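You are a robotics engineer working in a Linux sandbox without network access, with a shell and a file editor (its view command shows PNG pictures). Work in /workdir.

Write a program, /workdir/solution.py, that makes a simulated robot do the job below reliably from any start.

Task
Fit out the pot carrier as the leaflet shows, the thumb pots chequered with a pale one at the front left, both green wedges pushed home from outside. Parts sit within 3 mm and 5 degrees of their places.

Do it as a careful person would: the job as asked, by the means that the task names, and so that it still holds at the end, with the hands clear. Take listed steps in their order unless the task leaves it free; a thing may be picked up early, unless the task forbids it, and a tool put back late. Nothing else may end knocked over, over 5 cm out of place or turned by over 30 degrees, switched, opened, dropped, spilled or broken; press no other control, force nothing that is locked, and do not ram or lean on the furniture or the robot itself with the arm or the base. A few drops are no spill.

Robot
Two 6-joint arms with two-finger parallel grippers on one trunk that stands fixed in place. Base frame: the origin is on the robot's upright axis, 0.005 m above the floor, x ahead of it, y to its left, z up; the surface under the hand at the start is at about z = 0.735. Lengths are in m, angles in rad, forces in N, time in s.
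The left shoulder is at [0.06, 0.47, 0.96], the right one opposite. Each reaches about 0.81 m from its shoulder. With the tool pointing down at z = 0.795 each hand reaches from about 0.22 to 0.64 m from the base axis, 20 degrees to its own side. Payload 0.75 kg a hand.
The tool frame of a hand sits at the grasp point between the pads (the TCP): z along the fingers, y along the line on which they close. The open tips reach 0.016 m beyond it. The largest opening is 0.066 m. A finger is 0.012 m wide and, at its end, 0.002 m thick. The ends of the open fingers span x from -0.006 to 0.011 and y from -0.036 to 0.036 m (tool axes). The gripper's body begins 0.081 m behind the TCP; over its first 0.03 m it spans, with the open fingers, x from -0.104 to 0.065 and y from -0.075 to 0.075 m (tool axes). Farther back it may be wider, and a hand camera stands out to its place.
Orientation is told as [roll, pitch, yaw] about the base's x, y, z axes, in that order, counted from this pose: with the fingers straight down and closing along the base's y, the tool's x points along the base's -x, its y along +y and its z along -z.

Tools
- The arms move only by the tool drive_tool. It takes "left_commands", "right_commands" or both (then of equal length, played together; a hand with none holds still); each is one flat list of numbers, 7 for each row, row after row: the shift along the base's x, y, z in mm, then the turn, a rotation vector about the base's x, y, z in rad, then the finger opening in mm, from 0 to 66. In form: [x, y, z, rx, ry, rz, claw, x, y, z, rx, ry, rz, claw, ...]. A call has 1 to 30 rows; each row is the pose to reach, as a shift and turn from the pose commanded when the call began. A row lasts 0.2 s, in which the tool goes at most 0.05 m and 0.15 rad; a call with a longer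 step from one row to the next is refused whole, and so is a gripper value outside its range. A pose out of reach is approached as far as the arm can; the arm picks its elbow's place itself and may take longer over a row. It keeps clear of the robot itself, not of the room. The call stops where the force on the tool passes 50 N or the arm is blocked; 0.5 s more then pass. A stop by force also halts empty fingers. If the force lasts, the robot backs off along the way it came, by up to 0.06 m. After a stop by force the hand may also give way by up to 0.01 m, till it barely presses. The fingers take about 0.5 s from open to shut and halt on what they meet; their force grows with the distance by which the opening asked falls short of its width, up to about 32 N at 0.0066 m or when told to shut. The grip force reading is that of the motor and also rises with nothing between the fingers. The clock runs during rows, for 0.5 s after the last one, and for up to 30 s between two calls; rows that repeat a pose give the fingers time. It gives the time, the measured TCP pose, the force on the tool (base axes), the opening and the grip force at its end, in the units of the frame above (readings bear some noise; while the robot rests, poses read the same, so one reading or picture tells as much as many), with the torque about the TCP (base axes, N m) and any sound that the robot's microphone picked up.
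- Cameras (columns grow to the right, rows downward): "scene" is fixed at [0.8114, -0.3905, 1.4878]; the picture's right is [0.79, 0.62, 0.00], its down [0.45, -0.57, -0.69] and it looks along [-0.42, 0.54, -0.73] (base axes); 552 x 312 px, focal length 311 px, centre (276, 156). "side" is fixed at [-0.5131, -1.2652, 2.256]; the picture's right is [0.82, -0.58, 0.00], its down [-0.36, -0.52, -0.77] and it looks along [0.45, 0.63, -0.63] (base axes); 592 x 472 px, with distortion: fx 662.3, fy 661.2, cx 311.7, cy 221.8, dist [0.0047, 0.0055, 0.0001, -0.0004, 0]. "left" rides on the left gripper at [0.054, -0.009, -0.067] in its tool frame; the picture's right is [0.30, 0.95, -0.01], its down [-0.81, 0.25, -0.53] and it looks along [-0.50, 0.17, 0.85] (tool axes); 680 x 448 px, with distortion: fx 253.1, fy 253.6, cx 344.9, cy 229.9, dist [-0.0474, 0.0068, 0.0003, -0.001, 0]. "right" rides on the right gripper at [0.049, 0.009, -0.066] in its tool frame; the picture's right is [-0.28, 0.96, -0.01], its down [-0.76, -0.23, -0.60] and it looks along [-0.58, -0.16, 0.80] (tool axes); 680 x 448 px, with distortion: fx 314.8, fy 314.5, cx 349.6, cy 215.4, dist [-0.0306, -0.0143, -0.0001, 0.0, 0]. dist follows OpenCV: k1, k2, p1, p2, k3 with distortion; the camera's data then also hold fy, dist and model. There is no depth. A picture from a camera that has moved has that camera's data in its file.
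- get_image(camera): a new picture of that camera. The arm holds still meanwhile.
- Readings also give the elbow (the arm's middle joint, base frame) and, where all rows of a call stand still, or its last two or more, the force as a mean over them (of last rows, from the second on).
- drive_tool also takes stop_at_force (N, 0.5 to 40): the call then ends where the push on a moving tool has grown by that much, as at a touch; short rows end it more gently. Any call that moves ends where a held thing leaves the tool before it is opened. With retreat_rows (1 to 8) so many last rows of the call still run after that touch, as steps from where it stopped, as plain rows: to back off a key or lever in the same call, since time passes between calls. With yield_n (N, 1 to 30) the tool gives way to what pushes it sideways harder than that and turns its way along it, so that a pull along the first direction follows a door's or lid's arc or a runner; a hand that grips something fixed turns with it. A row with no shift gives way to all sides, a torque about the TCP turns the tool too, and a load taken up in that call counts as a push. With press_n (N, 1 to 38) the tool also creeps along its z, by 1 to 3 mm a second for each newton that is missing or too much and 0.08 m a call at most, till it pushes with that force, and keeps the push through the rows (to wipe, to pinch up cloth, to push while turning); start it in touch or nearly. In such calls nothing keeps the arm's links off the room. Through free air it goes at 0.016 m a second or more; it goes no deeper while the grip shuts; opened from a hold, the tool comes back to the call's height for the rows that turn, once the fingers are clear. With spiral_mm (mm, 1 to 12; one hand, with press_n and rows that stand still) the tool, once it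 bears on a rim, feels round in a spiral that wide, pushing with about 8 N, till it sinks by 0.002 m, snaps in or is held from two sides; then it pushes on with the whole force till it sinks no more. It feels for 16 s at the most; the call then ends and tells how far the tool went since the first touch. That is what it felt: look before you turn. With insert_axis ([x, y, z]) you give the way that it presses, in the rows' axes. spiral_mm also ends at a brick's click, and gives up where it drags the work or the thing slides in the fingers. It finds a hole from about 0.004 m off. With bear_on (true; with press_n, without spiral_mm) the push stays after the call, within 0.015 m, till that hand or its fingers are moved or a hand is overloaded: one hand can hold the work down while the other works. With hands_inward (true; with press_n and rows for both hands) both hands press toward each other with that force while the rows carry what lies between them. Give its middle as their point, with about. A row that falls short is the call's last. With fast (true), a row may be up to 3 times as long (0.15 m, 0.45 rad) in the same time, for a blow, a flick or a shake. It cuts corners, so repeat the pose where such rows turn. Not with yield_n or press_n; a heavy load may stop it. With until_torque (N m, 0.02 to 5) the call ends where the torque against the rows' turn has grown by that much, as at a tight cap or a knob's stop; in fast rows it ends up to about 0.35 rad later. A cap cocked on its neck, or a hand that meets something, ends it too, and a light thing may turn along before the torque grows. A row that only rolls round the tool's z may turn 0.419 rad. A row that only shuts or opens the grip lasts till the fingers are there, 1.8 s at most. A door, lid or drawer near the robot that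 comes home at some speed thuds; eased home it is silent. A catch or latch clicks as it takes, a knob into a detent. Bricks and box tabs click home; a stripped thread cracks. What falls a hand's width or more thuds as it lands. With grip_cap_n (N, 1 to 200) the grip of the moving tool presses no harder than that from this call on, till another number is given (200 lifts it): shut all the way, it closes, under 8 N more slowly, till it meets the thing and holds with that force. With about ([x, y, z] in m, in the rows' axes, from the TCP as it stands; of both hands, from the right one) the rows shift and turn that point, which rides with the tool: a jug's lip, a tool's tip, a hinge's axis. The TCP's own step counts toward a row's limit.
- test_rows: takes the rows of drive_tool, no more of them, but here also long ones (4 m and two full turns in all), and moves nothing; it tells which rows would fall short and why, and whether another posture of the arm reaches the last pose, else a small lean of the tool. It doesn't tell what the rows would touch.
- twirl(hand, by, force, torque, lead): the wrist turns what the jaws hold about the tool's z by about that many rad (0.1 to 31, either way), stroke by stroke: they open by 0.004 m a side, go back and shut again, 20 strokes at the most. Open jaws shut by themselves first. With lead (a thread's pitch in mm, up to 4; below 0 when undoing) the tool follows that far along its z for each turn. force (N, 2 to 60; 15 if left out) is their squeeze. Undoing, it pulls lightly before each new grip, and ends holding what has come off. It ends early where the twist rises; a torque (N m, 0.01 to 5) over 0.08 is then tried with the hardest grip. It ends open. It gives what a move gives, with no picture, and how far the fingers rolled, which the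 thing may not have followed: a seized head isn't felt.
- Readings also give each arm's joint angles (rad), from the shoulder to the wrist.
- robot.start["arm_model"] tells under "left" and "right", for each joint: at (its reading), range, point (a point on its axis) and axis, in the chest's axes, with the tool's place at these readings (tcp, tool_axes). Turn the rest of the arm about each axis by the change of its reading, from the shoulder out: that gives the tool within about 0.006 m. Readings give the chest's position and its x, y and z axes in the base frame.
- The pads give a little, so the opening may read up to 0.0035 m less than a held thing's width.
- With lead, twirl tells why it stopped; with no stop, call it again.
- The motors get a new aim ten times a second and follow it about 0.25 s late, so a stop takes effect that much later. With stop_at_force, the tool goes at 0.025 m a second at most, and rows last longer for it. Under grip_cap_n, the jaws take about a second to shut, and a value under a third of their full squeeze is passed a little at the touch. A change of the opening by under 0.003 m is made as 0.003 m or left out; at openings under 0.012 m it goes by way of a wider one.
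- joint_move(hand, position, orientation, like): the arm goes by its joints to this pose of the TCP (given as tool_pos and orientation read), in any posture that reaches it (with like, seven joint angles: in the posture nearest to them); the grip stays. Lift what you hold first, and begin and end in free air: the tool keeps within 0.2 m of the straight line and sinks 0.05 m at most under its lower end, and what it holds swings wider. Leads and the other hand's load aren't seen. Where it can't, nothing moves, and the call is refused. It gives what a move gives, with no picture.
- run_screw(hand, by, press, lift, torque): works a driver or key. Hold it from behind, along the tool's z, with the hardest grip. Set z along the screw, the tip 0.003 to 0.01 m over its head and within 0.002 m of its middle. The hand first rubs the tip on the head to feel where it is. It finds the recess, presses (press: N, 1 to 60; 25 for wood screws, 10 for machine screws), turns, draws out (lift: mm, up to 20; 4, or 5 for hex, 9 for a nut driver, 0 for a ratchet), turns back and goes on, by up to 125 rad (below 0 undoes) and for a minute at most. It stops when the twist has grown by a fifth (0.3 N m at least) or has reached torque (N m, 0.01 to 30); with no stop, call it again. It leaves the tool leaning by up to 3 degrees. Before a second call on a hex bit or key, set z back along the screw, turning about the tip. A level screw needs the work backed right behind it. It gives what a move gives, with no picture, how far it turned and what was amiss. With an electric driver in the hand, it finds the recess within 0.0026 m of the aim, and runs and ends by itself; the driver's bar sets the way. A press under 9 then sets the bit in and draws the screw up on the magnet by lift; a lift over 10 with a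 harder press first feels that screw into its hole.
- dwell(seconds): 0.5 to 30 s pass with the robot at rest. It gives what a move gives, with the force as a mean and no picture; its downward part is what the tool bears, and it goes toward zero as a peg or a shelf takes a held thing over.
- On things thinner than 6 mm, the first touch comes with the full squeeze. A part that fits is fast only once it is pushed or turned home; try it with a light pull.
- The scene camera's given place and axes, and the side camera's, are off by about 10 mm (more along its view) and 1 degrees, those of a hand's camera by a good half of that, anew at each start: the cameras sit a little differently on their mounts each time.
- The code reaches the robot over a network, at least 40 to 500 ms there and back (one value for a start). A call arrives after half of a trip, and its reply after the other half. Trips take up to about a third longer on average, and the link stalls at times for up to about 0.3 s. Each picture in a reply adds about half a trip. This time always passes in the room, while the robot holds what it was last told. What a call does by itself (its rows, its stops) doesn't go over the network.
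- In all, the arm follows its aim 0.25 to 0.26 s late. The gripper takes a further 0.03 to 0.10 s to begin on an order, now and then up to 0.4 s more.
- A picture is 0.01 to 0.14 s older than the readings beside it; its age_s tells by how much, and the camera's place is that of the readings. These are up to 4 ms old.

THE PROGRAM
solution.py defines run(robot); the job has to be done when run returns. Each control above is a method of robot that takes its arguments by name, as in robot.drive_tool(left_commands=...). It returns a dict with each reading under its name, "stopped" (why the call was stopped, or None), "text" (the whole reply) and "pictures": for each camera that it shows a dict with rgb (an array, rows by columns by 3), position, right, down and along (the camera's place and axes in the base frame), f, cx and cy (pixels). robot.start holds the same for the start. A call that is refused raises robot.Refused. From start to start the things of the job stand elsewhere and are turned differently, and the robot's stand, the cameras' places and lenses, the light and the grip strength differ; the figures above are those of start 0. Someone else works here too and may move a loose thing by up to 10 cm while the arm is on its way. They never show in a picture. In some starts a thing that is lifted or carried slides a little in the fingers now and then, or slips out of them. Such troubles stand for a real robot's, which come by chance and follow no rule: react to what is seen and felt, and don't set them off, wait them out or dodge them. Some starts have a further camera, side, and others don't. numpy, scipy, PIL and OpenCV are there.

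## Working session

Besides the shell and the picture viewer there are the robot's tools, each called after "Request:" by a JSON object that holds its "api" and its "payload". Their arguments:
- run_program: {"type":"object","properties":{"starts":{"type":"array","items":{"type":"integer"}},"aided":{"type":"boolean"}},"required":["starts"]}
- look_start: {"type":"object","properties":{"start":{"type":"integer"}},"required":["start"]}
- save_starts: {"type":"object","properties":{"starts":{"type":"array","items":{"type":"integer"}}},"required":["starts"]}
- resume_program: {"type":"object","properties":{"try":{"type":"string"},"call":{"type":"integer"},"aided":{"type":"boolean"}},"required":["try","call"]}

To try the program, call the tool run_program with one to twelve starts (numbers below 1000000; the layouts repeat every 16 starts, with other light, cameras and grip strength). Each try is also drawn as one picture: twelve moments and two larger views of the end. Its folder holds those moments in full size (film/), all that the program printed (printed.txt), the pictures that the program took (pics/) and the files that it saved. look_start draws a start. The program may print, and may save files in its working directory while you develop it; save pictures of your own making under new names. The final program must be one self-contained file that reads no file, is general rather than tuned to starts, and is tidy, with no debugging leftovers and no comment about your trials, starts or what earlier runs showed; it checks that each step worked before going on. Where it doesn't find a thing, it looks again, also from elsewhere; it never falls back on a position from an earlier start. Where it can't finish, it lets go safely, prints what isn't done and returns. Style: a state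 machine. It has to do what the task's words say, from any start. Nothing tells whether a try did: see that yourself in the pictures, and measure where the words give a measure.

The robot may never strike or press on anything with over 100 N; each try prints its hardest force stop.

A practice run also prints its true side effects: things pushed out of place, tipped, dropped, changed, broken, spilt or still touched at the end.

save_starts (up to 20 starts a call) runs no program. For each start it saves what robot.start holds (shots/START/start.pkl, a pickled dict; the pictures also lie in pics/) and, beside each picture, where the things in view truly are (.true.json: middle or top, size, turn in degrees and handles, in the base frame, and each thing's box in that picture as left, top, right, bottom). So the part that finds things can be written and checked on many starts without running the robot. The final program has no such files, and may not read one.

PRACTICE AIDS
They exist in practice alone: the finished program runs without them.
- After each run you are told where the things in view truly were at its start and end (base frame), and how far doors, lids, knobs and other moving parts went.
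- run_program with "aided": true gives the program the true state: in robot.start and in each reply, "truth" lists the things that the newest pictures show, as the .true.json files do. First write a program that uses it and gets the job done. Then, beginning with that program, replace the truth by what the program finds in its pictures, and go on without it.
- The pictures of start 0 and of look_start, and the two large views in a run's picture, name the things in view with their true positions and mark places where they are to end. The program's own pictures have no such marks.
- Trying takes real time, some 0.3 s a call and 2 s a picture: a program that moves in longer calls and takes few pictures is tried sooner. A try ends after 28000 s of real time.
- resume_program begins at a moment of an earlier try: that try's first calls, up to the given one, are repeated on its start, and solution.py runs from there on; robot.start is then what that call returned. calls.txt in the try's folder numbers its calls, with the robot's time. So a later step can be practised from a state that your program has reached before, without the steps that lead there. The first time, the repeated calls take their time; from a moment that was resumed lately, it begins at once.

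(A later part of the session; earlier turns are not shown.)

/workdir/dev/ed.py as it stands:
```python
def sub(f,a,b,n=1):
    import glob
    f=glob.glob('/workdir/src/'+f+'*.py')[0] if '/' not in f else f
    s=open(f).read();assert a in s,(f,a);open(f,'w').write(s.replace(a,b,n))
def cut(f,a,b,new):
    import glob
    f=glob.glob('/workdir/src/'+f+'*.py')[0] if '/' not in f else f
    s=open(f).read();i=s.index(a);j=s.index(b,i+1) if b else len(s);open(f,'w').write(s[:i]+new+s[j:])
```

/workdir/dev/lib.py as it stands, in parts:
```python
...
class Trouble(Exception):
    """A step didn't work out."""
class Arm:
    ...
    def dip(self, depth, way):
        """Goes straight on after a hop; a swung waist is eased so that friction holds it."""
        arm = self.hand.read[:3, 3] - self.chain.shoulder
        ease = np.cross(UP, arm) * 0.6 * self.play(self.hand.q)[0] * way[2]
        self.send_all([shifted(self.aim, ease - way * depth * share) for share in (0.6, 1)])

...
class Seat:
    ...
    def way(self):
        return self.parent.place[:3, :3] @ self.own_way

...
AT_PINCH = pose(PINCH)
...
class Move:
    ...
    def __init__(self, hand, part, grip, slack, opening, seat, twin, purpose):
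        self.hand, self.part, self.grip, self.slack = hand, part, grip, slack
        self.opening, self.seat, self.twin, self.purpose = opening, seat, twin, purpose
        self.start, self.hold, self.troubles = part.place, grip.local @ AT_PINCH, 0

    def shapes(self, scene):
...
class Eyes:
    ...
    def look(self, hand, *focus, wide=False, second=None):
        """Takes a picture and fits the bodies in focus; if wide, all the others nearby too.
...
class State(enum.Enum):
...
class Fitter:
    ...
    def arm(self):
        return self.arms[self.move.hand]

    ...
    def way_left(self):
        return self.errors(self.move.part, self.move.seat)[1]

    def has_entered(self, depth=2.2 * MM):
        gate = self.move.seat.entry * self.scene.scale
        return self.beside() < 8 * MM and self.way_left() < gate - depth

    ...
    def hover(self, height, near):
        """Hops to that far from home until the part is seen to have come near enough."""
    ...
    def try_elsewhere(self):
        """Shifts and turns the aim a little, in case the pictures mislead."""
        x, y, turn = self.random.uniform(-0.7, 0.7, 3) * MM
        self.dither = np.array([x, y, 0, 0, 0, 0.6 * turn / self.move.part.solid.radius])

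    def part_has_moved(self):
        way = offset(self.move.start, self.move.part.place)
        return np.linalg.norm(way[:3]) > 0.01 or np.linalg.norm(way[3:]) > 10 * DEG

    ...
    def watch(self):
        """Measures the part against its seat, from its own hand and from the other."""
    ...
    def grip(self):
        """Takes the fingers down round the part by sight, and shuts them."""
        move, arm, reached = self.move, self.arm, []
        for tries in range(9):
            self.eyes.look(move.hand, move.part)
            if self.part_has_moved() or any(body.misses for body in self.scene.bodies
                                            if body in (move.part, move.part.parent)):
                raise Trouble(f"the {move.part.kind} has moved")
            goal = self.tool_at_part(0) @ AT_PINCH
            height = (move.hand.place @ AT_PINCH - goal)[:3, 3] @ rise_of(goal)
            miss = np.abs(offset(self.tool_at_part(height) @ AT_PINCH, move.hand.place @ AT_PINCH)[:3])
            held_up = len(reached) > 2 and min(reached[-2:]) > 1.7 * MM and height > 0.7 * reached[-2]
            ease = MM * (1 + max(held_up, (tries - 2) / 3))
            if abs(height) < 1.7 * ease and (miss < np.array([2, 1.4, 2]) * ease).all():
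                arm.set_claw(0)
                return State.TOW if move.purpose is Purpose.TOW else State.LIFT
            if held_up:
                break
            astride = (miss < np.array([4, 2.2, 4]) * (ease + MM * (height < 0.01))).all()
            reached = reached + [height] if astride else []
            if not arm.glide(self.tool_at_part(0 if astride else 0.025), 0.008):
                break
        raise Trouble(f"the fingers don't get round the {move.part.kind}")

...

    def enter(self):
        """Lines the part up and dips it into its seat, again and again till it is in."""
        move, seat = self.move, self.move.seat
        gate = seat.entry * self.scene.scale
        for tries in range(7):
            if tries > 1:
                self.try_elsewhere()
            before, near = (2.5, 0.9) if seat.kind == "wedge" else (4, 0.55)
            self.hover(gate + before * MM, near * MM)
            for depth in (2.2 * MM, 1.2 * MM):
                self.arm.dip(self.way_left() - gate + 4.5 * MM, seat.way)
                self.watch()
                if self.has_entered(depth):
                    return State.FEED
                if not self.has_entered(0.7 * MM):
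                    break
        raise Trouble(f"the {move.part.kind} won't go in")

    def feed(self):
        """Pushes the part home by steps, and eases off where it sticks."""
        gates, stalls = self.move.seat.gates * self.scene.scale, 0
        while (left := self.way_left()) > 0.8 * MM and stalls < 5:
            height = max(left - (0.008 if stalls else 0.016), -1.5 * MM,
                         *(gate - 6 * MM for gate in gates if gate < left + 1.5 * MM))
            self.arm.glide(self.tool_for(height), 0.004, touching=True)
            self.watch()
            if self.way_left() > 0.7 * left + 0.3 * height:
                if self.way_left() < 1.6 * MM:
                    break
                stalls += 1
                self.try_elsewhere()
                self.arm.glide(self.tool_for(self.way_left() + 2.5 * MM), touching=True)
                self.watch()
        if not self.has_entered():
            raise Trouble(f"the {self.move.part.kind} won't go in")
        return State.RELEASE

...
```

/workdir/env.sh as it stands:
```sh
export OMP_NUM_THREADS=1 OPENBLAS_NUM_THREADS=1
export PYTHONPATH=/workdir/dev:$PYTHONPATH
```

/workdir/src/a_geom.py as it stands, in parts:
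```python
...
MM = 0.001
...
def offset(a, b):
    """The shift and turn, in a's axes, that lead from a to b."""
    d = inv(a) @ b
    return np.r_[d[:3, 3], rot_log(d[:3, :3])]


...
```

```bash
cd /workdir && . env.sh && python3 - <<'E'
import sys; sys.path.insert(0,'dev')
from ed import *
cut('i_','''    def enter(self):''','''    def feed(self):''','''    def enter(self):
        """Lines the part up and dips it into its seat, aiming off by what the dips have drifted."""
        move, seat = self.move, self.move.seat
        gate = seat.entry * self.scene.scale
        before, near = (2.5 * MM, 0.9 * MM) if seat.kind == "wedge" else (4 * MM, 0.55 * MM)
        for tries in range(8):
            self.dither = np.zeros(6)
            if tries > 1 and tries % 3:
                self.try_elsewhere()
            lead = np.sum(move.drifts, 0) * 0.8 / (len(move.drifts) + 0.7) * seat.way[2]
            self.dither[:2] -= lead
            self.hover(gate + before, near)
            self.dither[:2] += lead
            lined_up = move.part.place
            for depth in (2.2 * MM, 1.2 * MM):
                self.arm.dip(self.way_left() - gate + 4.5 * MM, seat.way)
                self.watch()
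                if self.has_entered(depth):
                    return State.FEED
                if not self.has_entered(0.7 * MM):
                    break
            move.drifts.append(np.clip(offset(lined_up, move.part.place)[:2], -2.5 * MM, 2.5 * MM))
        raise Trouble(f"the {move.part.kind} won't go in")

''')
sub('g_','''        self.start, self.hold, self.troubles = part.place, grip.local @ AT_PINCH, 0
''','''        self.start, self.hold = part.place, grip.local @ AT_PINCH
        self.troubles, self.drifts = 0, []
''')
E
python3 dev/build.py; grep -n "def nudged" -A6 src/a_geom.py; grep -n "def offset" -A6 src/a_geom.py; cd dev; python3 ov.py 22 86 308,312,316,319,323,328 2 3 sign; cat ../src/d_world.py
```

```text
83:def nudged(a, step):
84-    """The pose after a shift and a turn, both in its own axes."""
85-    return a @ pose(step[:3], rot_exp(step[3:]))
86-
87-
88-def offset(a, b):
89-    """The shift and turn, in a's axes, that lead from a to b."""
88:def offset(a, b):
89-    """The shift and turn, in a's axes, that lead from a to b."""
90-    d = inv(a) @ b
91-    return np.r_[d[:3, 3], rot_log(d[:3, :3])]
92-
93-
94-def between(a, b, share):


# ---------------------------------------------------------------- what is known of the scene

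def doubt(shift, turn):
    """Covariance of a pose from standard deviations in mm and degrees."""
    return np.diag(np.r_[np.ones(3) * shift * MM, np.ones(3) * turn * DEG] ** 2)


def in_own_axes(spread, place):
    """A covariance that is given along the outer axes, told in a pose's own."""
    turn = adjoint(pose(rot=place[:3, :3].T))
    return turn @ spread @ turn.T


class Body:
    """A thing whose pose is kept relative to what it rests on or is held by."""

    def __init__(self, kind, parent, local, slots):
        self.kind, self.parent, self.local, self.slots = kind, parent, local, slots
        self.sightings = self.misses = 0
        self.seen, self.fits, self.askew = None, [], False
        self.shades, self.keyhole_vote, self.failed_holds = [], 0.0, []

    @property
    def solid(self):
        return SOLIDS[self.kind]

    @property
    def place(self):
        return self.local if self.parent is None else self.parent.place @ self.local

    def motion(self, size):
        """How the body moves in the base frame with each number of the filter's state."""
        out = np.zeros((6, size)) if self.parent is None else self.parent.motion(size)
        out[:, self.slots] += adjoint(self.place)
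        return out

    def correct(self, change):
        self.local = nudged(self.local, change[self.slots])


def told_camera(data):
    u, _, vt = np.linalg.svd(np.array([data["right"], data["down"], data["along"]]).T)
    return pose(data["position"], u @ vt)


class Hand:
    """Where a hand truly is: its readings, put right by the errors found so far."""

    ERRORS = np.r_[0.015, 0.015, 0.015, 0.04, 0.04, 0.04, np.full(7, 0.008),
                   np.full(3, 0.001), 0.003, 0.003]
    DRIFT = doubt(0.7, 0.12)
    NOISE = doubt(0.2, 0.06)

    def __init__(self, start, name, scene):
        self.name, self.chain = name, Chain(start, name)
        self.gap = start[name + "_finger_gap"]
        self.read = read_pose(start, name)
        self.q = self.chain.joints(self.read)
        self.told_mount = inv(self.read) @ told_camera(start["pictures"][name])
        self.lens = Lens(start["pictures"][name])
        self.errors, self.drift, self.noise = np.zeros(len(self.ERRORS)), np.zeros(6), np.zeros(6)
        self.error_slots = scene.grow(np.diag(self.ERRORS ** 2))
        self.drift_slots, self.noise_slots = scene.grow(self.DRIFT), scene.grow(self.NOISE)
        self.camera = Body("camera", self, self.told_mount, scene.grow(doubt((3.5, 3.5, 6), 0.45)))
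        self.table_hue, self.calibrations = None, 0
        self.place = self.true_pose(self.read)

    def _joint_errors(self, q):
        """What each error adds to each joint: an offset, and sag under the links' weight."""
        axes, _, tool = self.chain.links(q)
        upper, fore = np.sin(q[1] + UPPER_BEND), np.sin(q[1] + q[2])
        hand = axes @ np.array([-tool[1, 2], tool[0, 2], 0])
        sag = np.zeros((6, 7))
        sag[1, :3], sag[2, 3:5] = (upper, fore, hand[1]), (fore, hand[2])
        sag[3, 5], sag[4, 6] = hand[3], hand[4]
        return np.c_[np.eye(6), sag]

    def true_pose(self, read):
        q, foot = self.chain.joints(read), pose(self.chain.shoulder)
        bent = self.chain.tool(q + self._joint_errors(q) @ self.errors[:13])
        tool = bent @ inv(self.chain.tool(q)) @ read
        return nudged(nudged(foot, np.r_[self.errors[13:], 0]) @ inv(foot) @ tool,
                      self.drift + self.noise)

    def reading_for(self, place):
        """What the arm reads when the tool truly is at this pose."""
        read = place
        for _ in range(4):
            read = read @ inv(self.true_pose(read)) @ place
        return read

    def motion(self, size):
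        axes, points, _ = self.chain.links(self.q)
        screws = np.c_[np.cross(points, axes), axes].T
        out = np.zeros((6, size))
        out[:, self.error_slots] = np.c_[screws @ self._joint_errors(self.q),
                                         adjoint(pose(self.chain.shoulder))[:, :5]]
        out[:, self.drift_slots] = out[:, self.noise_slots] = adjoint(self.place)
        return out

    def correct(self, change):
        self.errors = self.errors + change[self.error_slots]
        self.drift = self.drift + change[self.drift_slots]
        self.noise = self.noise + change[self.noise_slots]
        self.camera.correct(change)
        self.place = self.true_pose(self.read)

    def shapes(self):
        return self.chain.shapes(self.place, self.gap)


def with_scale(spread, scale_doubt):
    out = np.pad(spread, (0, 1))
    out[6, 6] = scale_doubt ** 2
    return out


MODEL_DOUBT = with_scale(doubt(0.1, 0.04), 0.001)
SETTLING = with_scale(doubt(0.4, 0.3), 0.005)
EDGE_ON = 0.22


def mean_of(fits, value, spare):
    """The mean over the points of several fits, with some spare points that count nought."""
    return sum(value(fit) * fit.count for fit in fits) / (sum(fit.count for fit in fits) + spare)


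def worth(fits):
    return mean_of(fits, lambda fit: fit.share + fit.snug, 10)


class Scene:
    """A Kalman filter over the parts' poses, their common scale and the arms' errors."""

    def __init__(self, start):
        self.spread = np.zeros((0, 0))
        self.scale, self.scale_slot = 0.965, self.grow(np.eye(1) * 0.03 ** 2)
        self.hands = {name: Hand(start, name, self) for name in HANDS}
        self.table = Body("table", None, pose((0, 0, 0.74)), self.grow(doubt((0, 0, 8), 0)))
        self.own_width = self.hands["left"].chain.shoulder[1] + 0.1
        self.ground = Ground(self.own_width)
        self.trunk = Shape(TRUNK, pose(start["chest position"]))
        self.bodies = []
        self.spare_slots = []

    @property
    def table_z(self):
        return self.table.local[2, 3]

    def grow(self, spread):
        old, more = len(self.spread), len(spread)
        self.spread = np.pad(self.spread, (0, more))
        self.spread[old:, old:] = spread
        return slice(old, old + more)

    def _fade(self, slots, keep, fresh):
        self.spread[slots] *= keep
        self.spread[:, slots] *= keep
        self.spread[slots, slots] += (1 - keep ** 2) * fresh

    def of_kind(self, kind):
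        return [b for b in self.bodies if b.kind == kind]

    def missing(self, kind):
        return COUNTS[kind] - len(self.of_kind(kind))

    def held_by(self, hand):
        return next((b for b in self.bodies if b.parent is hand), None)

    def other_hand(self, hand):
        return next(h for h in self.hands.values() if h is not hand)

    def shape(self, body, place=None):
        return Shape(body.solid, body.place if place is None else place, self.scale)

    def shapes(self, but=()):
        return [self.shape(b) for b in self.bodies if b not in but]

    def add(self, kind, place, spread, parent=None):
        slots = self.spare_slots.pop() if self.spare_slots else self.grow(spread)
        self.bodies.append(Body(kind, None, place, slots))
        self.put(self.bodies[-1], parent or self.table, place, spread)
        return self.bodies[-1]

    def remove(self, body):
        if body in self.bodies:
            self.bodies.remove(body)
            self.spare_slots.append(body.slots)

    def put(self, body, parent, place, spread):
        """The body now goes with this parent, at about this pose."""
        body.parent, body.local, body.misses = parent, inv(parent.place) @ place, 0
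        self._fade(body.slots, 0, spread)

    def loosen(self, body, spread):
        self.spread[body.slots, body.slots] += spread

    def turn(self, body, by):
        """Gives a body other axes, where its shape lets it be taken either way."""
        carry = adjoint(inv(by))
        body.local = body.local @ by
        self.spread[body.slots] = carry @ self.spread[body.slots]
        self.spread[:, body.slots] = self.spread[:, body.slots] @ carry.T

    def set_reading(self, hand, read):
        way = offset(hand.read, read)
        gone = np.linalg.norm(way[:3]) / 0.4 + np.linalg.norm(way[3:]) / 1.5
        slow, quick = np.exp(-gone), np.exp(-20 * gone)
        self._fade(hand.drift_slots, slow, hand.DRIFT)
        self._fade(hand.noise_slots, quick, hand.NOISE)
        hand.drift, hand.noise = hand.drift * slow, hand.noise * quick
        hand.read, hand.q = read, hand.chain.joints(read)
        hand.place = hand.true_pose(read)

    def _rows(self, body, other):
        """How the state moves the body, in its own axes, against the other."""
        size = len(self.spread)
        rows = np.zeros((7, size))
        rows[:6] = adjoint(inv(body.place)) @ (body.motion(size) - other.motion(size))
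        rows[6, self.scale_slot] = body.kind in SOLIDS
        return rows

    def doubt_between(self, body, other):
        rows = self._rows(body, other)
        return rows @ self.spread @ rows.T

    def absorb(self, body, camera, fit):
        rows = self._rows(body, camera)
        shared = self.spread @ rows.T
        gain = shared @ np.linalg.inv(np.eye(7) + fit.information @ (rows @ shared + MODEL_DOUBT))
        change = gain @ fit.pull
        self.spread -= gain @ fit.information @ shared.T
        self.spread = (self.spread + self.spread.T) / 2
        self.scale += change[self.scale_slot][0]
        for thing in [self.table, *self.hands.values(), *self.bodies]:
            thing.correct(change)

    def take_in(self, hand, data):
        """Makes a Picture of a camera's data; these also tell where the arm reads itself."""
        self.set_reading(hand, told_camera(data) @ inv(hand.told_mount))
        picture = Picture(data, hand.table_hue)
        picture.hand, picture.read, picture.gap = hand, hand.read, hand.gap
        picture.camera, picture.other_arm = hand.camera.place, self.other_hand(hand).shapes()
        return picture

    def screens(self, picture, but=()):
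        """What may hide things in a picture, in the camera's axes, each with a margin."""
        back = inv(picture.camera)
        fingers = finger_shapes(inv(picture.hand.camera.local), picture.gap)
        arm = zip(picture.other_arm, (1.5 * MM, 1.5 * MM, 4 * MM, 10 * MM))
        return ([(finger, 0.6 * MM) for finger in fingers]
                + [(Shape(s.solid, back @ s.place), margin) for s, margin in arm]
                + [(self.shape(b, back @ b.place), 0.0) for b in self.bodies if b not in but])

    @contextlib.contextmanager
    def looking_back(self):
        """For work on earlier pictures; the hands' readings are put back afterwards."""
        readings = {hand: hand.read for hand in self.hands.values()}
        yield
        for hand, read in readings.items():
            self.set_reading(hand, read)

    @contextlib.contextmanager
    def supposing(self, body, place):
        local, body.local = body.local, inv(body.parent.place) @ place
        yield
        body.local = local

    def recall(self, picture):
        """Goes back to the posture in which a picture was taken."""
        self.set_reading(picture.hand, picture.read)
        picture.camera = picture.hand.camera.place

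    def edge_fit(self, picture, kind, place, but=(), usable=None):
        """Seen edge on, the sign's faces act as mirrors, and only its top can be told."""
        if kind == "sign" and abs(unit((picture.camera - place)[:3, 3]) @ place[:3, 1]) < EDGE_ON:
            kind = "sign's top"
        return EdgeFit(picture, SOLIDS[kind], inv(picture.camera) @ place, self.scale,
                       self.screens(picture, but), usable)

    def see_fingers(self, picture):
        """Finds how the camera sits on its hand from the fingers in its picture."""
        hand = picture.hand
        solid = finger_ends(hand.gap)
        fingers = self.add("fingers", hand.place, doubt(0.15, 0.15), hand)
        fit = EdgeFit(picture, solid, inv(hand.camera.local), 1.0,
                      usable=solid.points[:, 2] > solid.low[2] + 0.5 * MM)
        fit.solve(self.doubt_between(fingers, hand.camera))
        if fit.share > 0.45:
            self.absorb(fingers, hand.camera, fit)
        self.remove(fingers)
        picture.camera = hand.camera.place
        return fit

    def _fit(self, picture, body, step=np.zeros(7), more=0.0):
        fit = self.edge_fit(picture, body.kind, nudged(body.place, step[:6]), [body])
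        return fit.solve(self.doubt_between(body, picture.hand.camera) + more)

    def _fit_as_moved(self, body, more, least):
        """A fit at another pose that all the pictures bear out clearly better, or None."""
        best, most = None, worth(body.fits) + 0.04
        for picture in (fit.picture for fit in body.fits):
            moved = self._fit(picture, body, more=more)
            if moved.share > least + 0.08 + 10 / moved.count:
                left = 4 * np.linalg.inv(moved.information + moved.stiffness)
                fits = [moved] + [self._fit(fit.picture, body, moved.step, left)
                                  for fit in body.fits if fit.picture is not picture]
                value = (worth(fits) - 10 / sum(fit.count for fit in fits)
                         - 0.006 * moved.step @ moved.stiffness @ moved.step)
                if value > most:
                    best, most = moved, value
        return best

    def see(self, pictures, body, more=None, least=0.55):
        """Fits a known body: True if it is there, False if not, None if it can't be told.

        With more, a covariance, it is also sought as if it had been moved by about that much.
        """
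        body.fits = [fit for fit in (self._fit(p, body) for p in pictures) if fit.count >= 25]
        if not body.fits:
            return None
        fits = body.fits
        if more is not None and min(fit.share for fit in fits) < 0.96:
            moved = self._fit_as_moved(body, np.pad(more, (0, 1)), least)
            if moved:
                self.loosen(body, more)
                fits[:] = [moved] + [fit for fit in fits if fit.picture is not moved.picture]
        fresh = True
        for k, picture in enumerate([fit.picture for fit in fits]):
            fits[k] = fits[k] if fresh else self._fit(picture, body)
            if fits[k].share > least + 5 / (fits[k].count + 1):
                self.absorb(body, picture.hand.camera, fits[k])
                body.sightings, fresh = body.sightings + 1, False
                for each in pictures:
                    each.camera = each.hand.camera.place
        return bool(not fresh and mean_of(fits, lambda fit: fit.share, 0) > least)

    def study_pot(self, picture, pot):
        """Notes how pale a pot is, and whether it fits better a quarter turn round."""
        as_is, turned = (self.edge_fit(picture, "pot", pot.place @ by, [pot]).solve(SETTLING)
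                         for by in (np.eye(4), QUARTER_TURN))
        if as_is.share > 0.6 and as_is.count > 60:
            within = (pot.solid.points - pot.solid.outward * 2 * MM)[as_is.chosen]
            pot.shades.append(picture.paleness(apply(pot.place, within * self.scale)))
            pot.keyhole_vote += as_is.count * (as_is.snug - turned.snug)
            if pot.keyhole_vote < 0:
                self.turn(pot, QUARTER_TURN)
                pot.keyhole_vote *= -1
```

View /workdir/v/a.png

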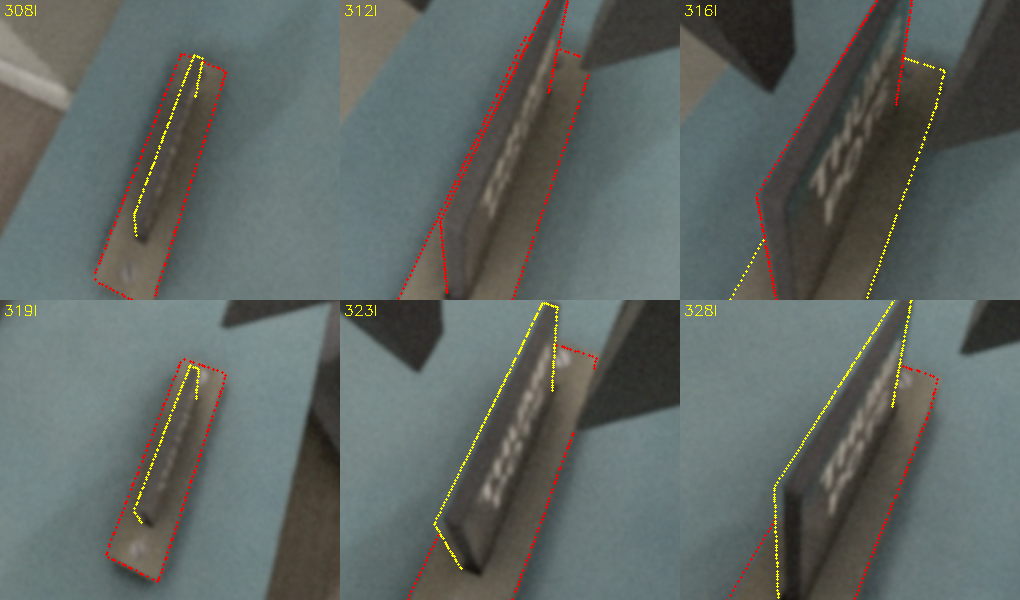

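```bash
cd /workdir && . env.sh && python3 - <<'E'
import sys; sys.path.insert(0,'dev')
from ed import *
sub('i_','''        move, arm, reached = self.move, self.arm, []
        for tries in range(9):
            self.eyes.look(move.hand, move.part)
            if self.part_has_moved() or any(body.misses for body in self.scene.bodies
                                            if body in (move.part, move.part.parent)):
''','''        move, arm, reached = self.move, self.arm, []
        sought = [body for body in self.scene.bodies if body in (move.part, move.part.parent)]
        for tries in range(9):
            self.eyes.look(move.hand, move.part)
            if self.part_has_moved() or sum(body.misses for body in sought) >= len(sought):
''')
E
cat src/h_eyes.py; python3 dev/build.py dev/hooks.py dev/rec.py; python3 -m pyflakes dev/lib.py 2>/dev/null | head
```

```text
# ---------------------------------------------------------------- looking

def about_pinch(part, spread):
    """A covariance that is given at the finger ends, told in the held part's own axes."""
    carry = adjoint(inv(part.local) @ AT_PINCH)
    return carry @ spread @ carry.T


SEATED_PLAY = {"long divider": doubt((0.7, 0.4, 1.5), (0.5, 0.7, 0.2)),
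               "short divider": doubt((0.7, 0.4, 1.5), (0.5, 1.3, 0.4)),
               "sign": doubt((0.7, 0.4, 2), (0.7, 1, 0.7)),
               "pot": doubt((3, 3, 0.7), (0.7, 0.7, 4)),
               "handle": doubt((0.7, 0.7, 1.5), (1.5, 0.6, 0.2)),
               "wedge": doubt((3, 0.7, 1), (2, 2, 3))}


def jolt(body):
    """How far a body may have moved since it was last seen, given what holds it."""
    if body.askew:
        half, to_middle = (body.solid.high - body.solid.low) / 2, adjoint(pose(body.solid.middle))
        levers = np.sqrt(half @ half - half ** 2)
        return to_middle @ doubt(3, 3 * MM / levers / DEG) @ to_middle.T
    if isinstance(body.parent, Hand):
        return about_pinch(body, doubt((3, 0.05, 3), (0.1, 4, 0.1)) if body.kind in SLATS
                           else doubt((3, 0.3, 3), (2, 4, 2)))
    if body.kind == "carrier":
        return doubt((3, 3, 0.05), (0.02, 0.02, 1.2))
    if body.kind == "stand":
        return doubt(0.5, 0.1)
    if body.parent.kind == "stand":
        return doubt((0.7, 0.5, 0.4), (0.3, 0.3, 0.5))
    if body.parent.kind == "carrier":
        return SEATED_PLAY[body.kind]
    return in_own_axes(doubt((5, 5, 0.3), (0.15, 0.15, min(8, 0.25 / body.solid.radius))), body.place)


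class Eyes:
    """Takes the hand cameras to where they can see, and keeps the scene up to date."""

    SPOTS = {"left": ((0.33, 0.18), (0.5, 0.1), (0.58, 0.25), (0.66, 0.44), (0.5, 0.5), (0.31, 0.48)),
             "right": ((0.33, -0.12), (0.55, -0.12), (0.52, 0.12), (0.35, 0.1))}

    def __init__(self, scene, arms):
        self.scene, self.arms = scene, arms
        self.random = np.random.default_rng(0)

    def look(self, hand, *focus, wide=False, second=None):
        """Takes a picture and fits the bodies in focus; if wide, all the others nearby too.

        A second hand adds its picture of the same moment.
        """
        scene, pictures = self.scene, [self.arms[h].snap() for h in (hand, second) if h]
        bases = [body.parent for body in focus if body.parent in scene.bodies]
        focus = list(dict.fromkeys([*bases, *focus]))
        near = [body for body in scene.bodies if wide and body not in focus
                and np.linalg.norm((body.place - pictures[0].camera)[:3, 3]) < 0.42]
        for body in scene.bodies:
            body.fits = []
        for body in sorted(focus + near, key=lambda body: body.kind != "carrier"):
            body.seen = scene.see(pictures, body, jolt(body) if body in focus else None)
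            if body.seen is False:
                body.seen = scene.see(pictures, body, jolt(body) * (6 if body in focus else 1))
            if body.seen:
                body.misses = 0
            elif sum(fit.count for fit in body.fits) > 80:
                body.misses += 1
        if wide:
            self.map_ground(pictures)
        return pictures[0]

    def map_ground(self, pictures):
        for picture in pictures:
            self.scene.ground.take_in(picture, self.scene.table_z)
        for body in self.scene.bodies:
            if not isinstance(body.parent, Hand):
                self.scene.ground.account_for(self.scene.shape(body), RACK * (body.kind in SLATS))

    def go_see(self, hand, points, distance, slant, **wishes):
        """Takes a hand to a viewpoint; False if there is none within its reach."""
        arm = self.arms[hand]
        if not self.scene.held_by(hand):
            arm.open_aloft(OPEN)
        tool = viewpoint(self.scene, arm, points, distance, slant, **wishes)
        return tool is not None and arm.travel(tool)

    def make_room(self, hand):
        """Sends the other hand out of the way."""
        self.arms[self.scene.other_hand(hand)].park()

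    def scan(self, hand, spots):
        """Pictures of the table round each spot, from changing sides."""
        pictures, sides = [], []
        self.make_room(hand)
        for x, y in spots:
            middle = np.array([x, y, self.scene.table_z + 0.02])
            points = middle + np.array(list(itertools.product((-0.07, 0, 0.07), (-0.1, 0, 0.1), (0,))))
            if self.go_see(hand, points, 0.33, 25, floor=0.23, unlike=[middle + s for s in sides[-2:]]):
                pictures.append(self.look(hand, wide=True))
                sides.append(pictures[-1].camera[:3, 3] - middle)
        return pictures

    def scan_table(self, scatter=0.0):
        return [picture for name, spots in self.SPOTS.items() for picture in self.scan(
            self.scene.hands[name], self.random.normal(spots, scatter))]

    def nearest_hand(self, point):
        return min(self.arms, key=lambda hand: np.linalg.norm(hand.chain.shoulder - point))

    def scan_round(self, point):
        hand, turn = self.nearest_hand(point), self.random.uniform(0, 2 * np.pi)
        return self.scan(hand, [(point + rot_z(turn + k * np.pi / 2)[:, 0] * 0.06)[:2]
                                for k in range(4)])

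    def settle(self, pictures):
        """Maps the ground anew from pictures that were taken before the arms' errors were known."""
        scene = self.scene
        scene.ground = Ground(scene.own_width)
        with scene.looking_back():
            for picture in pictures:
                scene.recall(picture)
        self.map_ground(pictures)
        scene.ground.find_wall()

    def find_missing(self, pictures, earlier_searches=0, lost_kinds=()):
        """Searches the pictures for all the parts that aren't known, less strictly each time."""
        scene, least = self.scene, 0.72 - 0.02 * earlier_searches
        with scene.looking_back():
            for kind in COUNTS:
                if kind == "sign" and not scene.of_kind("stand"):
                    for stand in find_parts(scene, pictures, "sign in stand", 1, least):
                        stand.kind = "stand"
                        scene.add(kind, shifted(stand.place, UP * STAND_FLOOR * MM),
                                  doubt((0.7, 0.4, 0.4), (1.5, 0.3, 0.5)), stand)
                elif kind != "sign" and scene.missing(kind):
                    find_parts(scene, pictures, kind, scene.missing(kind), least)
            for kind in COUNTS:
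                if kind in lost_kinds and scene.missing(kind):
                    find_parts(scene, pictures, kind, scene.missing(kind), least, fallen=True)
        self.map_ground([])

    def go_see_part(self, hand, part, place, distance, slant, **wishes):
        outline = self.scene.shape(part, place).outline()
        outline = outline[outline[:, 2] >= np.median(outline[:, 2])]
        return self.go_see(hand, outline[::max(1, len(outline) // 24)], distance, slant, but=[part],
                           facing=place[:3, 1] if part.kind in SLATS else None, **wishes)

    def inspect(self, hand, part, views, also=()):
        """Looks at a part from that many sides; whether it showed."""
        eyes, shown = [], 0
        for _ in range(views + 1):
            distance = 0.15 + 0.6 * part.solid.radius
            if shown < views and self.go_see_part(hand, part, part.place, distance, 35, unlike=eyes):
                picture = self.look(hand, part, *also, wide=True)
                eyes.append(picture.camera[:3, 3])
                shown += bool(part.seen)
        return shown > 0
```

Request:
{"api": "run_program", "payload": {"starts": [88,89,90,91,92,93,94,95], "aided": true}}

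```text
start 88: the program ran to its end; ended at 1682 s after 842 calls; force stops 0; side effects: none; picture: runs/023_start88/film.png
truly, at the start (base frame, m): pot carrier middle [0.469, 0.159, 0.818], turned -103.0 degrees; long divider middle [0.439, 0.376, 0.761], turned -1.0 degrees; black sign middle [0.275, 0.447, 0.773], turned -91.0 degrees; short divider middle [0.297, 0.511, 0.757], turned -79.0 degrees; short divider middle [0.581, 0.536, 0.757], turned 153.0 degrees; short divider middle [0.559, 0.459, 0.757], turned 91.0 degrees; pale thumb pot middle [0.311, -0.073, 0.776], turned 138.0 degrees; dark thumb pot middle [0.627, -0.067, 0.776], turned -65.0 degrees; dark thumb pot middle [0.378, -0.032, 0.776], turned -77.0 degrees; pale thumb pot middle [0.46, -0.138, 0.776], turned 109.0 degrees; pale thumb pot middle [0.461, -0.05, 0.776], turned -115.0 degrees; dark thumb pot middle [0.394, -0.147, 0.776], turned -89.0 degrees; dark thumb pot middle [0.558, -0.171, 0.776], turned 4.0 degrees; pale thumb pot middle [0.274, -0.139, 0.776], turned -104.0 degrees; carrier handle middle [0.364, 0.185, 0.748], turned -104.0 degrees; locking wedge middle [0.303, 0.294, 0.747], turned 153.0 degrees
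truly, at the end (base frame, m): pot carrier middle [0.47, 0.153, 0.818], turned -101.0 degrees; long divider middle [0.475, 0.151, 0.765], turned -101.0 degrees; black sign middle [0.407, 0.164, 0.777], turned -101.0 degrees; short divider middle [0.487, 0.21, 0.765], turned 169.0 degrees; short divider middle [0.462, 0.092, 0.765], turned -11.0 degrees; short divider middle [0.475, 0.151, 0.765], turned -11.0 degrees; pale thumb pot middle [0.462, 0.247, 0.783], turned -101.0 degrees; dark thumb pot middle [0.427, 0.068, 0.783], turned 78.0 degrees; dark thumb pot middle [0.451, 0.187, 0.783], turned -102.0 degrees; pale thumb pot middle [0.438, 0.128, 0.783], turned -102.0 degrees; pale thumb pot middle [0.486, 0.057, 0.783], turned 79.0 degrees; dark thumb pot middle [0.522, 0.235, 0.783], turned 79.0 degrees; dark thumb pot middle [0.499, 0.115, 0.783], turned -101.0 degrees; pale thumb pot middle [0.51, 0.175, 0.783], turned 79.0 degrees; carrier handle middle [0.475, 0.151, 0.87], turned 79.0 degrees; locking wedge middle [0.449, 0.023, 0.88], turned 79.0 degrees
set_down: the right arm was stopped
recover: the pot is not in the fingers
The pot carrier is fitted out.
calls 842 wall 1722 robot 1528 cpu 150

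start 89: the program ran to its end; ended at 1777 s after 889 calls; force stops 0; side effects: none; picture: runs/023_start89/film.png
truly, at the start (base frame, m): pot carrier middle [0.506, 0.103, 0.815], turned -89.0 degrees; long divider middle [0.646, 0.45, 0.756], turned 76.0 degrees; black sign middle [0.346, 0.428, 0.772], turned -95.0 degrees; short divider middle [0.612, 0.252, 0.756], turned -77.0 degrees; short divider middle [0.442, 0.471, 0.756], turned -112.0 degrees; short divider middle [0.524, 0.422, 0.756], turned 94.0 degrees; pale thumb pot middle [0.343, -0.118, 0.774], turned -105.0 degrees; dark thumb pot middle [0.641, -0.016, 0.774], turned -103.0 degrees; dark thumb pot middle [0.414, -0.083, 0.774], turned -118.0 degrees; pale thumb pot middle [0.402, -0.174, 0.774], turned 76.0 degrees; pale thumb pot middle [0.523, -0.07, 0.774], turned 43.0 degrees; dark thumb pot middle [0.51, -0.147, 0.774], turned -85.0 degrees; dark thumb pot middle [0.312, 0.011, 0.774], turned -149.0 degrees; pale thumb pot middle [0.631, -0.136, 0.774], turned -109.0 degrees; carrier handle middle [0.405, 0.149, 0.748], turned 88.0 degrees; locking wedge middle [0.347, 0.279, 0.746], turned 111.0 degrees
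truly, at the end (base frame, m): pot carrier middle [0.496, 0.134, 0.815], turned -89.0 degrees; long divider middle [0.501, 0.133, 0.763], turned -89.0 degrees; black sign middle [0.435, 0.131, 0.775], turned -89.0 degrees; short divider middle [0.499, 0.191, 0.763], turned 1.0 degrees; short divider middle [0.501, 0.133, 0.763], turned 1.0 degrees; short divider middle [0.503, 0.076, 0.763], turned 1.0 degrees; pale thumb pot middle [0.47, 0.219, 0.781], turned -88.0 degrees; dark thumb pot middle [0.474, 0.047, 0.781], turned -88.0 degrees; dark thumb pot middle [0.471, 0.162, 0.781], turned -88.0 degrees; pale thumb pot middle [0.53, 0.162, 0.781], turned -88.0 degrees; pale thumb pot middle [0.531, 0.047, 0.781], turned 91.0 degrees; dark thumb pot middle [0.53, 0.106, 0.781], turned -88.0 degrees; dark thumb pot middle [0.529, 0.22, 0.781], turned 92.0 degrees; pale thumb pot middle [0.472, 0.104, 0.781], turned 92.0 degrees; carrier handle middle [0.501, 0.133, 0.863], turned -88.0 degrees; locking wedge middle [0.504, 0.009, 0.873], turned 91.0 degrees
The pot carrier is fitted out.
calls 889 wall 1798 robot 1564 cpu 189

start 90: the program ran to its end; ended at 1475 s after 917 calls; force stops 0; side effects: none; picture: runs/023_start90/film.png
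truly, at the start (base frame, m): pot carrier middle [0.489, 0.146, 0.826], turned -85.0 degrees; long divider middle [0.425, 0.364, 0.768], turned 2.0 degrees; black sign middle [0.258, 0.428, 0.78], turned -88.0 degrees; short divider middle [0.429, 0.487, 0.764], turned -81.0 degrees; short divider middle [0.29, 0.561, 0.764], turned 34.0 degrees; short divider middle [0.539, 0.303, 0.764], turned 175.0 degrees; pale thumb pot middle [0.446, -0.215, 0.783], turned -73.0 degrees; dark thumb pot middle [0.319, -0.152, 0.783], turned -69.0 degrees; dark thumb pot middle [0.524, -0.035, 0.783], turned 6.0 degrees; pale thumb pot middle [0.345, -0.087, 0.783], turned -131.0 degrees; pale thumb pot middle [0.445, -0.073, 0.783], turned -69.0 degrees; dark thumb pot middle [0.274, -0.075, 0.783], turned -99.0 degrees; dark thumb pot middle [0.407, -0.137, 0.783], turned -125.0 degrees; pale thumb pot middle [0.634, -0.118, 0.783], turned -45.0 degrees; carrier handle middle [0.323, 0.157, 0.755], turned -86.0 degrees; locking wedge middle [0.264, 0.176, 0.753], turned -121.0 degrees
truly, at the end (base frame, m): pot carrier middle [0.489, 0.145, 0.826], turned -85.0 degrees; long divider middle [0.494, 0.145, 0.772], turned -85.0 degrees; black sign middle [0.425, 0.139, 0.784], turned -85.0 degrees; short divider middle [0.494, 0.145, 0.772], turned 5.0 degrees; short divider middle [0.489, 0.206, 0.772], turned 5.0 degrees; short divider middle [0.5, 0.083, 0.772], turned 5.0 degrees; pale thumb pot middle [0.524, 0.178, 0.791], turned -85.0 degrees; dark thumb pot middle [0.461, 0.173, 0.791], turned 95.0 degrees; dark thumb pot middle [0.471, 0.051, 0.791], turned -86.0 degrees; pale thumb pot middle [0.457, 0.234, 0.791], turned -85.0 degrees; pale thumb pot middle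 [0.466, 0.113, 0.791], turned -85.0 degrees; dark thumb pot middle [0.516, 0.24, 0.791], turned 95.0 degrees; dark thumb pot middle [0.526, 0.118, 0.791], turned -85.0 degrees; pale thumb pot middle [0.532, 0.055, 0.791], turned -85.0 degrees; carrier handle middle [0.493, 0.145, 0.878], turned 95.0 degrees; locking wedge middle [0.505, 0.013, 0.889], turned 94.0 degrees
approach: the pot is no longer where it was
The pot carrier is fitted out.
calls 917 wall 1605 robot 1410 cpu 157

start 91: the program ran to its end; ended at 1168 s after 716 calls; force stops 0; side effects: none; picture: runs/023_start91/film.png
truly, at the start (base frame, m): pot carrier middle [0.474, 0.259, 0.828], turned -79.0 degrees; long divider middle [0.416, 0.452, 0.768], turned 6.0 degrees; black sign middle [0.245, 0.502, 0.781], turned -84.0 degrees; short divider middle [0.411, 0.497, 0.768], turned 6.0 degrees; short divider middle [0.578, 0.322, 0.764], turned 104.0 degrees; short divider middle [0.336, 0.616, 0.764], turned -4.0 degrees; pale thumb pot middle [0.544, 0.064, 0.784], turned -27.0 degrees; dark thumb pot middle [0.574, -0.083, 0.784], turned -61.0 degrees; dark thumb pot middle [0.304, -0.049, 0.784], turned -99.0 degrees; pale thumb pot middle [0.424, -0.129, 0.784], turned 177.0 degrees; pale thumb pot middle [0.471, 0.058, 0.784], turned -67.0 degrees; dark thumb pot middle [0.289, 0.102, 0.784], turned -88.0 degrees; dark thumb pot middle [0.39, -0.006, 0.784], turned -63.0 degrees; pale thumb pot middle [0.465, -0.032, 0.784], turned 68.0 degrees; carrier handle middle [0.352, 0.249, 0.755], turned -87.0 degrees; locking wedge middle [0.288, 0.216, 0.754], turned -165.0 degrees
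truly, at the end (base frame, m): pot carrier middle [0.477, 0.254, 0.828], turned -79.0 degrees; long divider middle [0.482, 0.254, 0.772], turned -79.0 degrees; black sign middle [0.414, 0.241, 0.785], turned -79.0 degrees; short divider middle [0.482, 0.254, 0.772], turned 11.0 degrees; short divider middle [0.494, 0.193, 0.772], turned -169.0 degrees; short divider middle [0.47, 0.315, 0.772], turned 11.0 degrees; pale thumb pot middle [0.53, 0.17, 0.792], turned -79.0 degrees; dark thumb pot middle [0.469, 0.157, 0.792], turned -79.0 degrees; dark thumb pot middle [0.519, 0.23, 0.792], turned -79.0 degrees; pale thumb pot middle [0.457, 0.219, 0.792], turned -79.0 degrees; pale thumb pot middle [0.435, 0.341, 0.792], turned -79.0 degrees; dark thumb pot middle [0.446, 0.279, 0.792], turned -79.0 degrees; dark thumb pot middle [0.495, 0.352, 0.792], turned 101.0 degrees; pale thumb pot middle [0.507, 0.291, 0.792], turned 101.0 degrees; carrier handle middle [0.482, 0.255, 0.88], turned -79.0 degrees; locking wedge middle [0.507, 0.123, 0.891], turned 101.0 degrees
grip: the pot has moved
The pot carrier is fitted out.
calls 716 wall 1289 robot 1119 cpu 127

start 92: the program ran to its end; ended at 1183 s after 710 calls; force stops 0; side effects: none; picture: runs/023_start92/film.png
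truly, at the start (base frame, m): pot carrier middle [0.451, 0.201, 0.827], turned -80.0 degrees; long divider middle [0.429, 0.41, 0.768], turned -2.0 degrees; black sign middle [0.266, 0.482, 0.781], turned -92.0 degrees; short divider middle [0.548, 0.467, 0.764], turned 138.0 degrees; short divider middle [0.32, 0.605, 0.764], turned 155.0 degrees; short divider middle [0.433, 0.545, 0.768], turned -2.0 degrees; pale thumb pot middle [0.439, -0.147, 0.784], turned -76.0 degrees; dark thumb pot middle [0.303, -0.026, 0.784], turned -147.0 degrees; dark thumb pot middle [0.448, 0.007, 0.784], turned -108.0 degrees; pale thumb pot middle [0.369, -0.02, 0.784], turned -81.0 degrees; pale thumb pot middle [0.376, -0.117, 0.784], turned 66.0 degrees; dark thumb pot middle [0.535, -0.048, 0.784], turned -103.0 degrees; dark thumb pot middle [0.664, -0.114, 0.784], turned -105.0 degrees; pale thumb pot middle [0.282, -0.139, 0.784], turned -161.0 degrees; carrier handle middle [0.325, 0.219, 0.755], turned -93.0 degrees; locking wedge middle [0.251, 0.282, 0.754], turned 68.0 degrees
truly, at the end (base frame, m): pot carrier middle [0.449, 0.2, 0.827], turned -80.0 degrees; long divider middle [0.454, 0.201, 0.772], turned -80.0 degrees; black sign middle [0.385, 0.189, 0.785], turned 100.0 degrees; short divider middle [0.455, 0.2, 0.772], turned -170.0 degrees; short divider middle [0.465, 0.14, 0.772], turned 10.0 degrees; short divider middle [0.443, 0.261, 0.772], turned 10.0 degrees; pale thumb pot middle [0.499, 0.114, 0.791], turned -81.0 degrees; dark thumb pot middle [0.469, 0.298, 0.791], turned 100.0 degrees; dark thumb pot middle [0.419, 0.226, 0.791], turned 100.0 degrees; pale thumb pot middle [0.408, 0.287, 0.791], turned 100.0 degrees; pale thumb pot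 middle [0.429, 0.165, 0.791], turned 99.0 degrees; dark thumb pot middle [0.489, 0.176, 0.791], turned -81.0 degrees; dark thumb pot middle [0.438, 0.105, 0.791], turned -80.0 degrees; pale thumb pot middle [0.479, 0.236, 0.791], turned 100.0 degrees; carrier handle middle [0.454, 0.2, 0.88], turned -80.0 degrees; locking wedge middle [0.477, 0.069, 0.89], turned 100.0 degrees
The pot carrier is fitted out.
calls 710 wall 1305 robot 1147 cpu 115

start 93: the program ran to its end; ended at 1428 s after 804 calls; force stops 0; side effects: none; picture: runs/023_start93/film.png
truly, at the start (base frame, m): pot carrier middle [0.442, 0.177, 0.823], turned -90.0 degrees; long divider middle [0.44, 0.575, 0.761], turned 8.0 degrees; black sign middle [0.273, 0.483, 0.777], turned -94.0 degrees; short divider middle [0.287, 0.319, 0.761], turned -98.0 degrees; short divider middle [0.577, 0.341, 0.761], turned 107.0 degrees; short divider middle [0.443, 0.538, 0.765], turned -4.0 degrees; pale thumb pot middle [0.326, -0.1, 0.78], turned -6.0 degrees; dark thumb pot middle [0.265, -0.158, 0.78], turned -100.0 degrees; dark thumb pot middle [0.286, -0.044, 0.78], turned -75.0 degrees; pale thumb pot middle [0.356, -0.017, 0.78], turned -100.0 degrees; pale thumb pot middle [0.441, -0.055, 0.78], turned 15.0 degrees; dark thumb pot middle [0.569, 0.013, 0.78], turned -118.0 degrees; dark thumb pot middle [0.54, -0.133, 0.78], turned -80.0 degrees; pale thumb pot middle [0.515, -0.065, 0.78], turned -78.0 degrees; carrier handle middle [0.328, 0.212, 0.752], turned -93.0 degrees; locking wedge middle [0.269, 0.219, 0.751], turned -120.0 degrees
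truly, at the end (base frame, m): pot carrier middle [0.441, 0.176, 0.823], turned -91.0 degrees; long divider middle [0.446, 0.176, 0.769], turned -91.0 degrees; black sign middle [0.378, 0.177, 0.781], turned -91.0 degrees; short divider middle [0.447, 0.236, 0.769], turned -1.0 degrees; short divider middle [0.446, 0.176, 0.769], turned 179.0 degrees; short divider middle [0.445, 0.115, 0.769], turned 179.0 degrees; pale thumb pot middle [0.477, 0.205, 0.787], turned 89.0 degrees; dark thumb pot middle [0.416, 0.206, 0.787], turned 89.0 degrees; dark thumb pot middle [0.478, 0.266, 0.787], turned 89.0 degrees; pale thumb pot middle [0.418, 0.266, 0.787], turned 89.0 degrees; pale thumb pot middle [0.415, 0.146, 0.787], turned 89.0 degrees; dark thumb pot middle [0.414, 0.086, 0.787], turned -91.0 degrees; dark thumb pot middle [0.475, 0.145, 0.787], turned -91.0 degrees; pale thumb pot middle [0.475, 0.084, 0.787], turned -91.0 degrees; carrier handle middle [0.446, 0.175, 0.874], turned -91.0 degrees; locking wedge middle [0.443, 0.044, 0.884], turned 89.0 degrees
The pot carrier is fitted out.
calls 804 wall 1522 robot 1344 cpu 132

start 94: the program ran to its end; ended at 1465 s after 969 calls; force stops 0; side effects: none; picture: runs/023_start94/film.png
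truly, at the start (base frame, m): pot carrier middle [0.506, 0.183, 0.82], turned -80.0 degrees; long divider middle [0.435, 0.436, 0.762], turned 4.0 degrees; black sign middle [0.267, 0.493, 0.774], turned -86.0 degrees; short divider middle [0.575, 0.439, 0.758], turned 88.0 degrees; short divider middle [0.574, 0.571, 0.758], turned 64.0 degrees; short divider middle [0.374, 0.597, 0.758], turned -126.0 degrees; pale thumb pot middle [0.424, 0.03, 0.777], turned -60.0 degrees; dark thumb pot middle [0.302, 0.068, 0.777], turned 114.0 degrees; dark thumb pot middle [0.647, -0.01, 0.777], turned -95.0 degrees; pale thumb pot middle [0.572, -0.137, 0.777], turned -93.0 degrees; pale thumb pot middle [0.425, -0.076, 0.777], turned -73.0 degrees; dark thumb pot middle [0.491, -0.061, 0.777], turned -109.0 degrees; dark thumb pot middle [0.314, -0.116, 0.777], turned -78.0 degrees; pale thumb pot middle [0.501, 0.0, 0.777], turned -102.0 degrees; carrier handle middle [0.359, 0.226, 0.749], turned -86.0 degrees; locking wedge middle [0.293, 0.253, 0.748], turned -154.0 degrees
truly, at the end (base frame, m): pot carrier middle [0.504, 0.179, 0.82], turned -80.0 degrees; long divider middle [0.508, 0.18, 0.766], turned -80.0 degrees; black sign middle [0.441, 0.167, 0.778], turned -80.0 degrees; short divider middle [0.497, 0.238, 0.766], turned -170.0 degrees; short divider middle [0.508, 0.18, 0.766], turned 11.0 degrees; short divider middle [0.518, 0.12, 0.766], turned -170.0 degrees; pale thumb pot middle [0.533, 0.214, 0.784], turned -81.0 degrees; dark thumb pot middle [0.473, 0.203, 0.784], turned 99.0 degrees; dark thumb pot middle [0.495, 0.084, 0.784], turned -79.0 degrees; pale thumb pot middle [0.555, 0.095, 0.784], turned -80.0 degrees; pale thumb pot middle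 [0.462, 0.264, 0.784], turned 100.0 degrees; dark thumb pot middle [0.542, 0.155, 0.784], turned -80.0 degrees; dark thumb pot middle [0.522, 0.274, 0.784], turned 100.0 degrees; pale thumb pot middle [0.485, 0.144, 0.784], turned -80.0 degrees; carrier handle middle [0.508, 0.179, 0.871], turned -79.0 degrees; locking wedge middle [0.531, 0.051, 0.881], turned 101.0 degrees
feed: the sign won't go in
feed: the sign won't go in
grip: the pot has moved
The pot carrier is fitted out.
calls 969 wall 1617 robot 1422 cpu 163

start 95: the program ran to its end; ended at 1493 s after 879 calls; force stops 0; side effects: none; picture: runs/023_start95/film.png
truly, at the start (base frame, m): pot carrier middle [0.452, 0.135, 0.816], turned -94.0 degrees; long divider middle [0.574, 0.419, 0.757], turned -110.0 degrees; black sign middle [0.305, 0.464, 0.773], turned -96.0 degrees; short divider middle [0.566, 0.122, 0.757], turned -93.0 degrees; short divider middle [0.266, 0.255, 0.757], turned -100.0 degrees; short divider middle [0.352, 0.571, 0.757], turned 128.0 degrees; pale thumb pot middle [0.261, -0.087, 0.775], turned -114.0 degrees; dark thumb pot middle [0.422, -0.135, 0.775], turned -149.0 degrees; dark thumb pot middle [0.398, -0.075, 0.775], turned -152.0 degrees; pale thumb pot middle [0.336, -0.154, 0.775], turned -95.0 degrees; pale thumb pot middle [0.474, -0.054, 0.775], turned -111.0 degrees; dark thumb pot middle [0.245, 0.005, 0.775], turned -96.0 degrees; dark thumb pot middle [0.533, -0.159, 0.775], turned -87.0 degrees; pale thumb pot middle [0.589, -0.079, 0.775], turned 64.0 degrees; carrier handle middle [0.338, 0.17, 0.749], turned -94.0 degrees; locking wedge middle [0.299, 0.19, 0.747], turned -74.0 degrees
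truly, at the end (base frame, m): pot carrier middle [0.453, 0.131, 0.816], turned -93.0 degrees; long divider middle [0.458, 0.131, 0.764], turned 87.0 degrees; black sign middle [0.392, 0.134, 0.776], turned 88.0 degrees; short divider middle [0.456, 0.073, 0.764], turned -3.0 degrees; short divider middle [0.458, 0.131, 0.764], turned -2.0 degrees; short divider middle [0.461, 0.189, 0.764], turned -3.0 degrees; pale thumb pot middle [0.432, 0.218, 0.782], turned 87.0 degrees; dark thumb pot middle [0.43, 0.161, 0.782], turned -93.0 degrees; dark thumb pot middle [0.426, 0.046, 0.782], turned 88.0 degrees; pale thumb pot middle [0.488, 0.159, 0.782], turned 87.0 degrees; pale thumb pot middle [0.428, 0.106, 0.782], turned -96.0 degrees; dark thumb pot middle [0.492, 0.215, 0.782], turned 87.0 degrees; dark thumb pot middle [0.484, 0.101, 0.782], turned -93.0 degrees; pale thumb pot middle [0.483, 0.044, 0.782], turned 86.0 degrees; carrier handle middle [0.457, 0.132, 0.865], turned -93.0 degrees; locking wedge middle [0.464, 0.256, 0.874], turned -93.0 degrees
The pot carrier is fitted out.
calls 879 wall 1580 robot 1379 cpu 155
```

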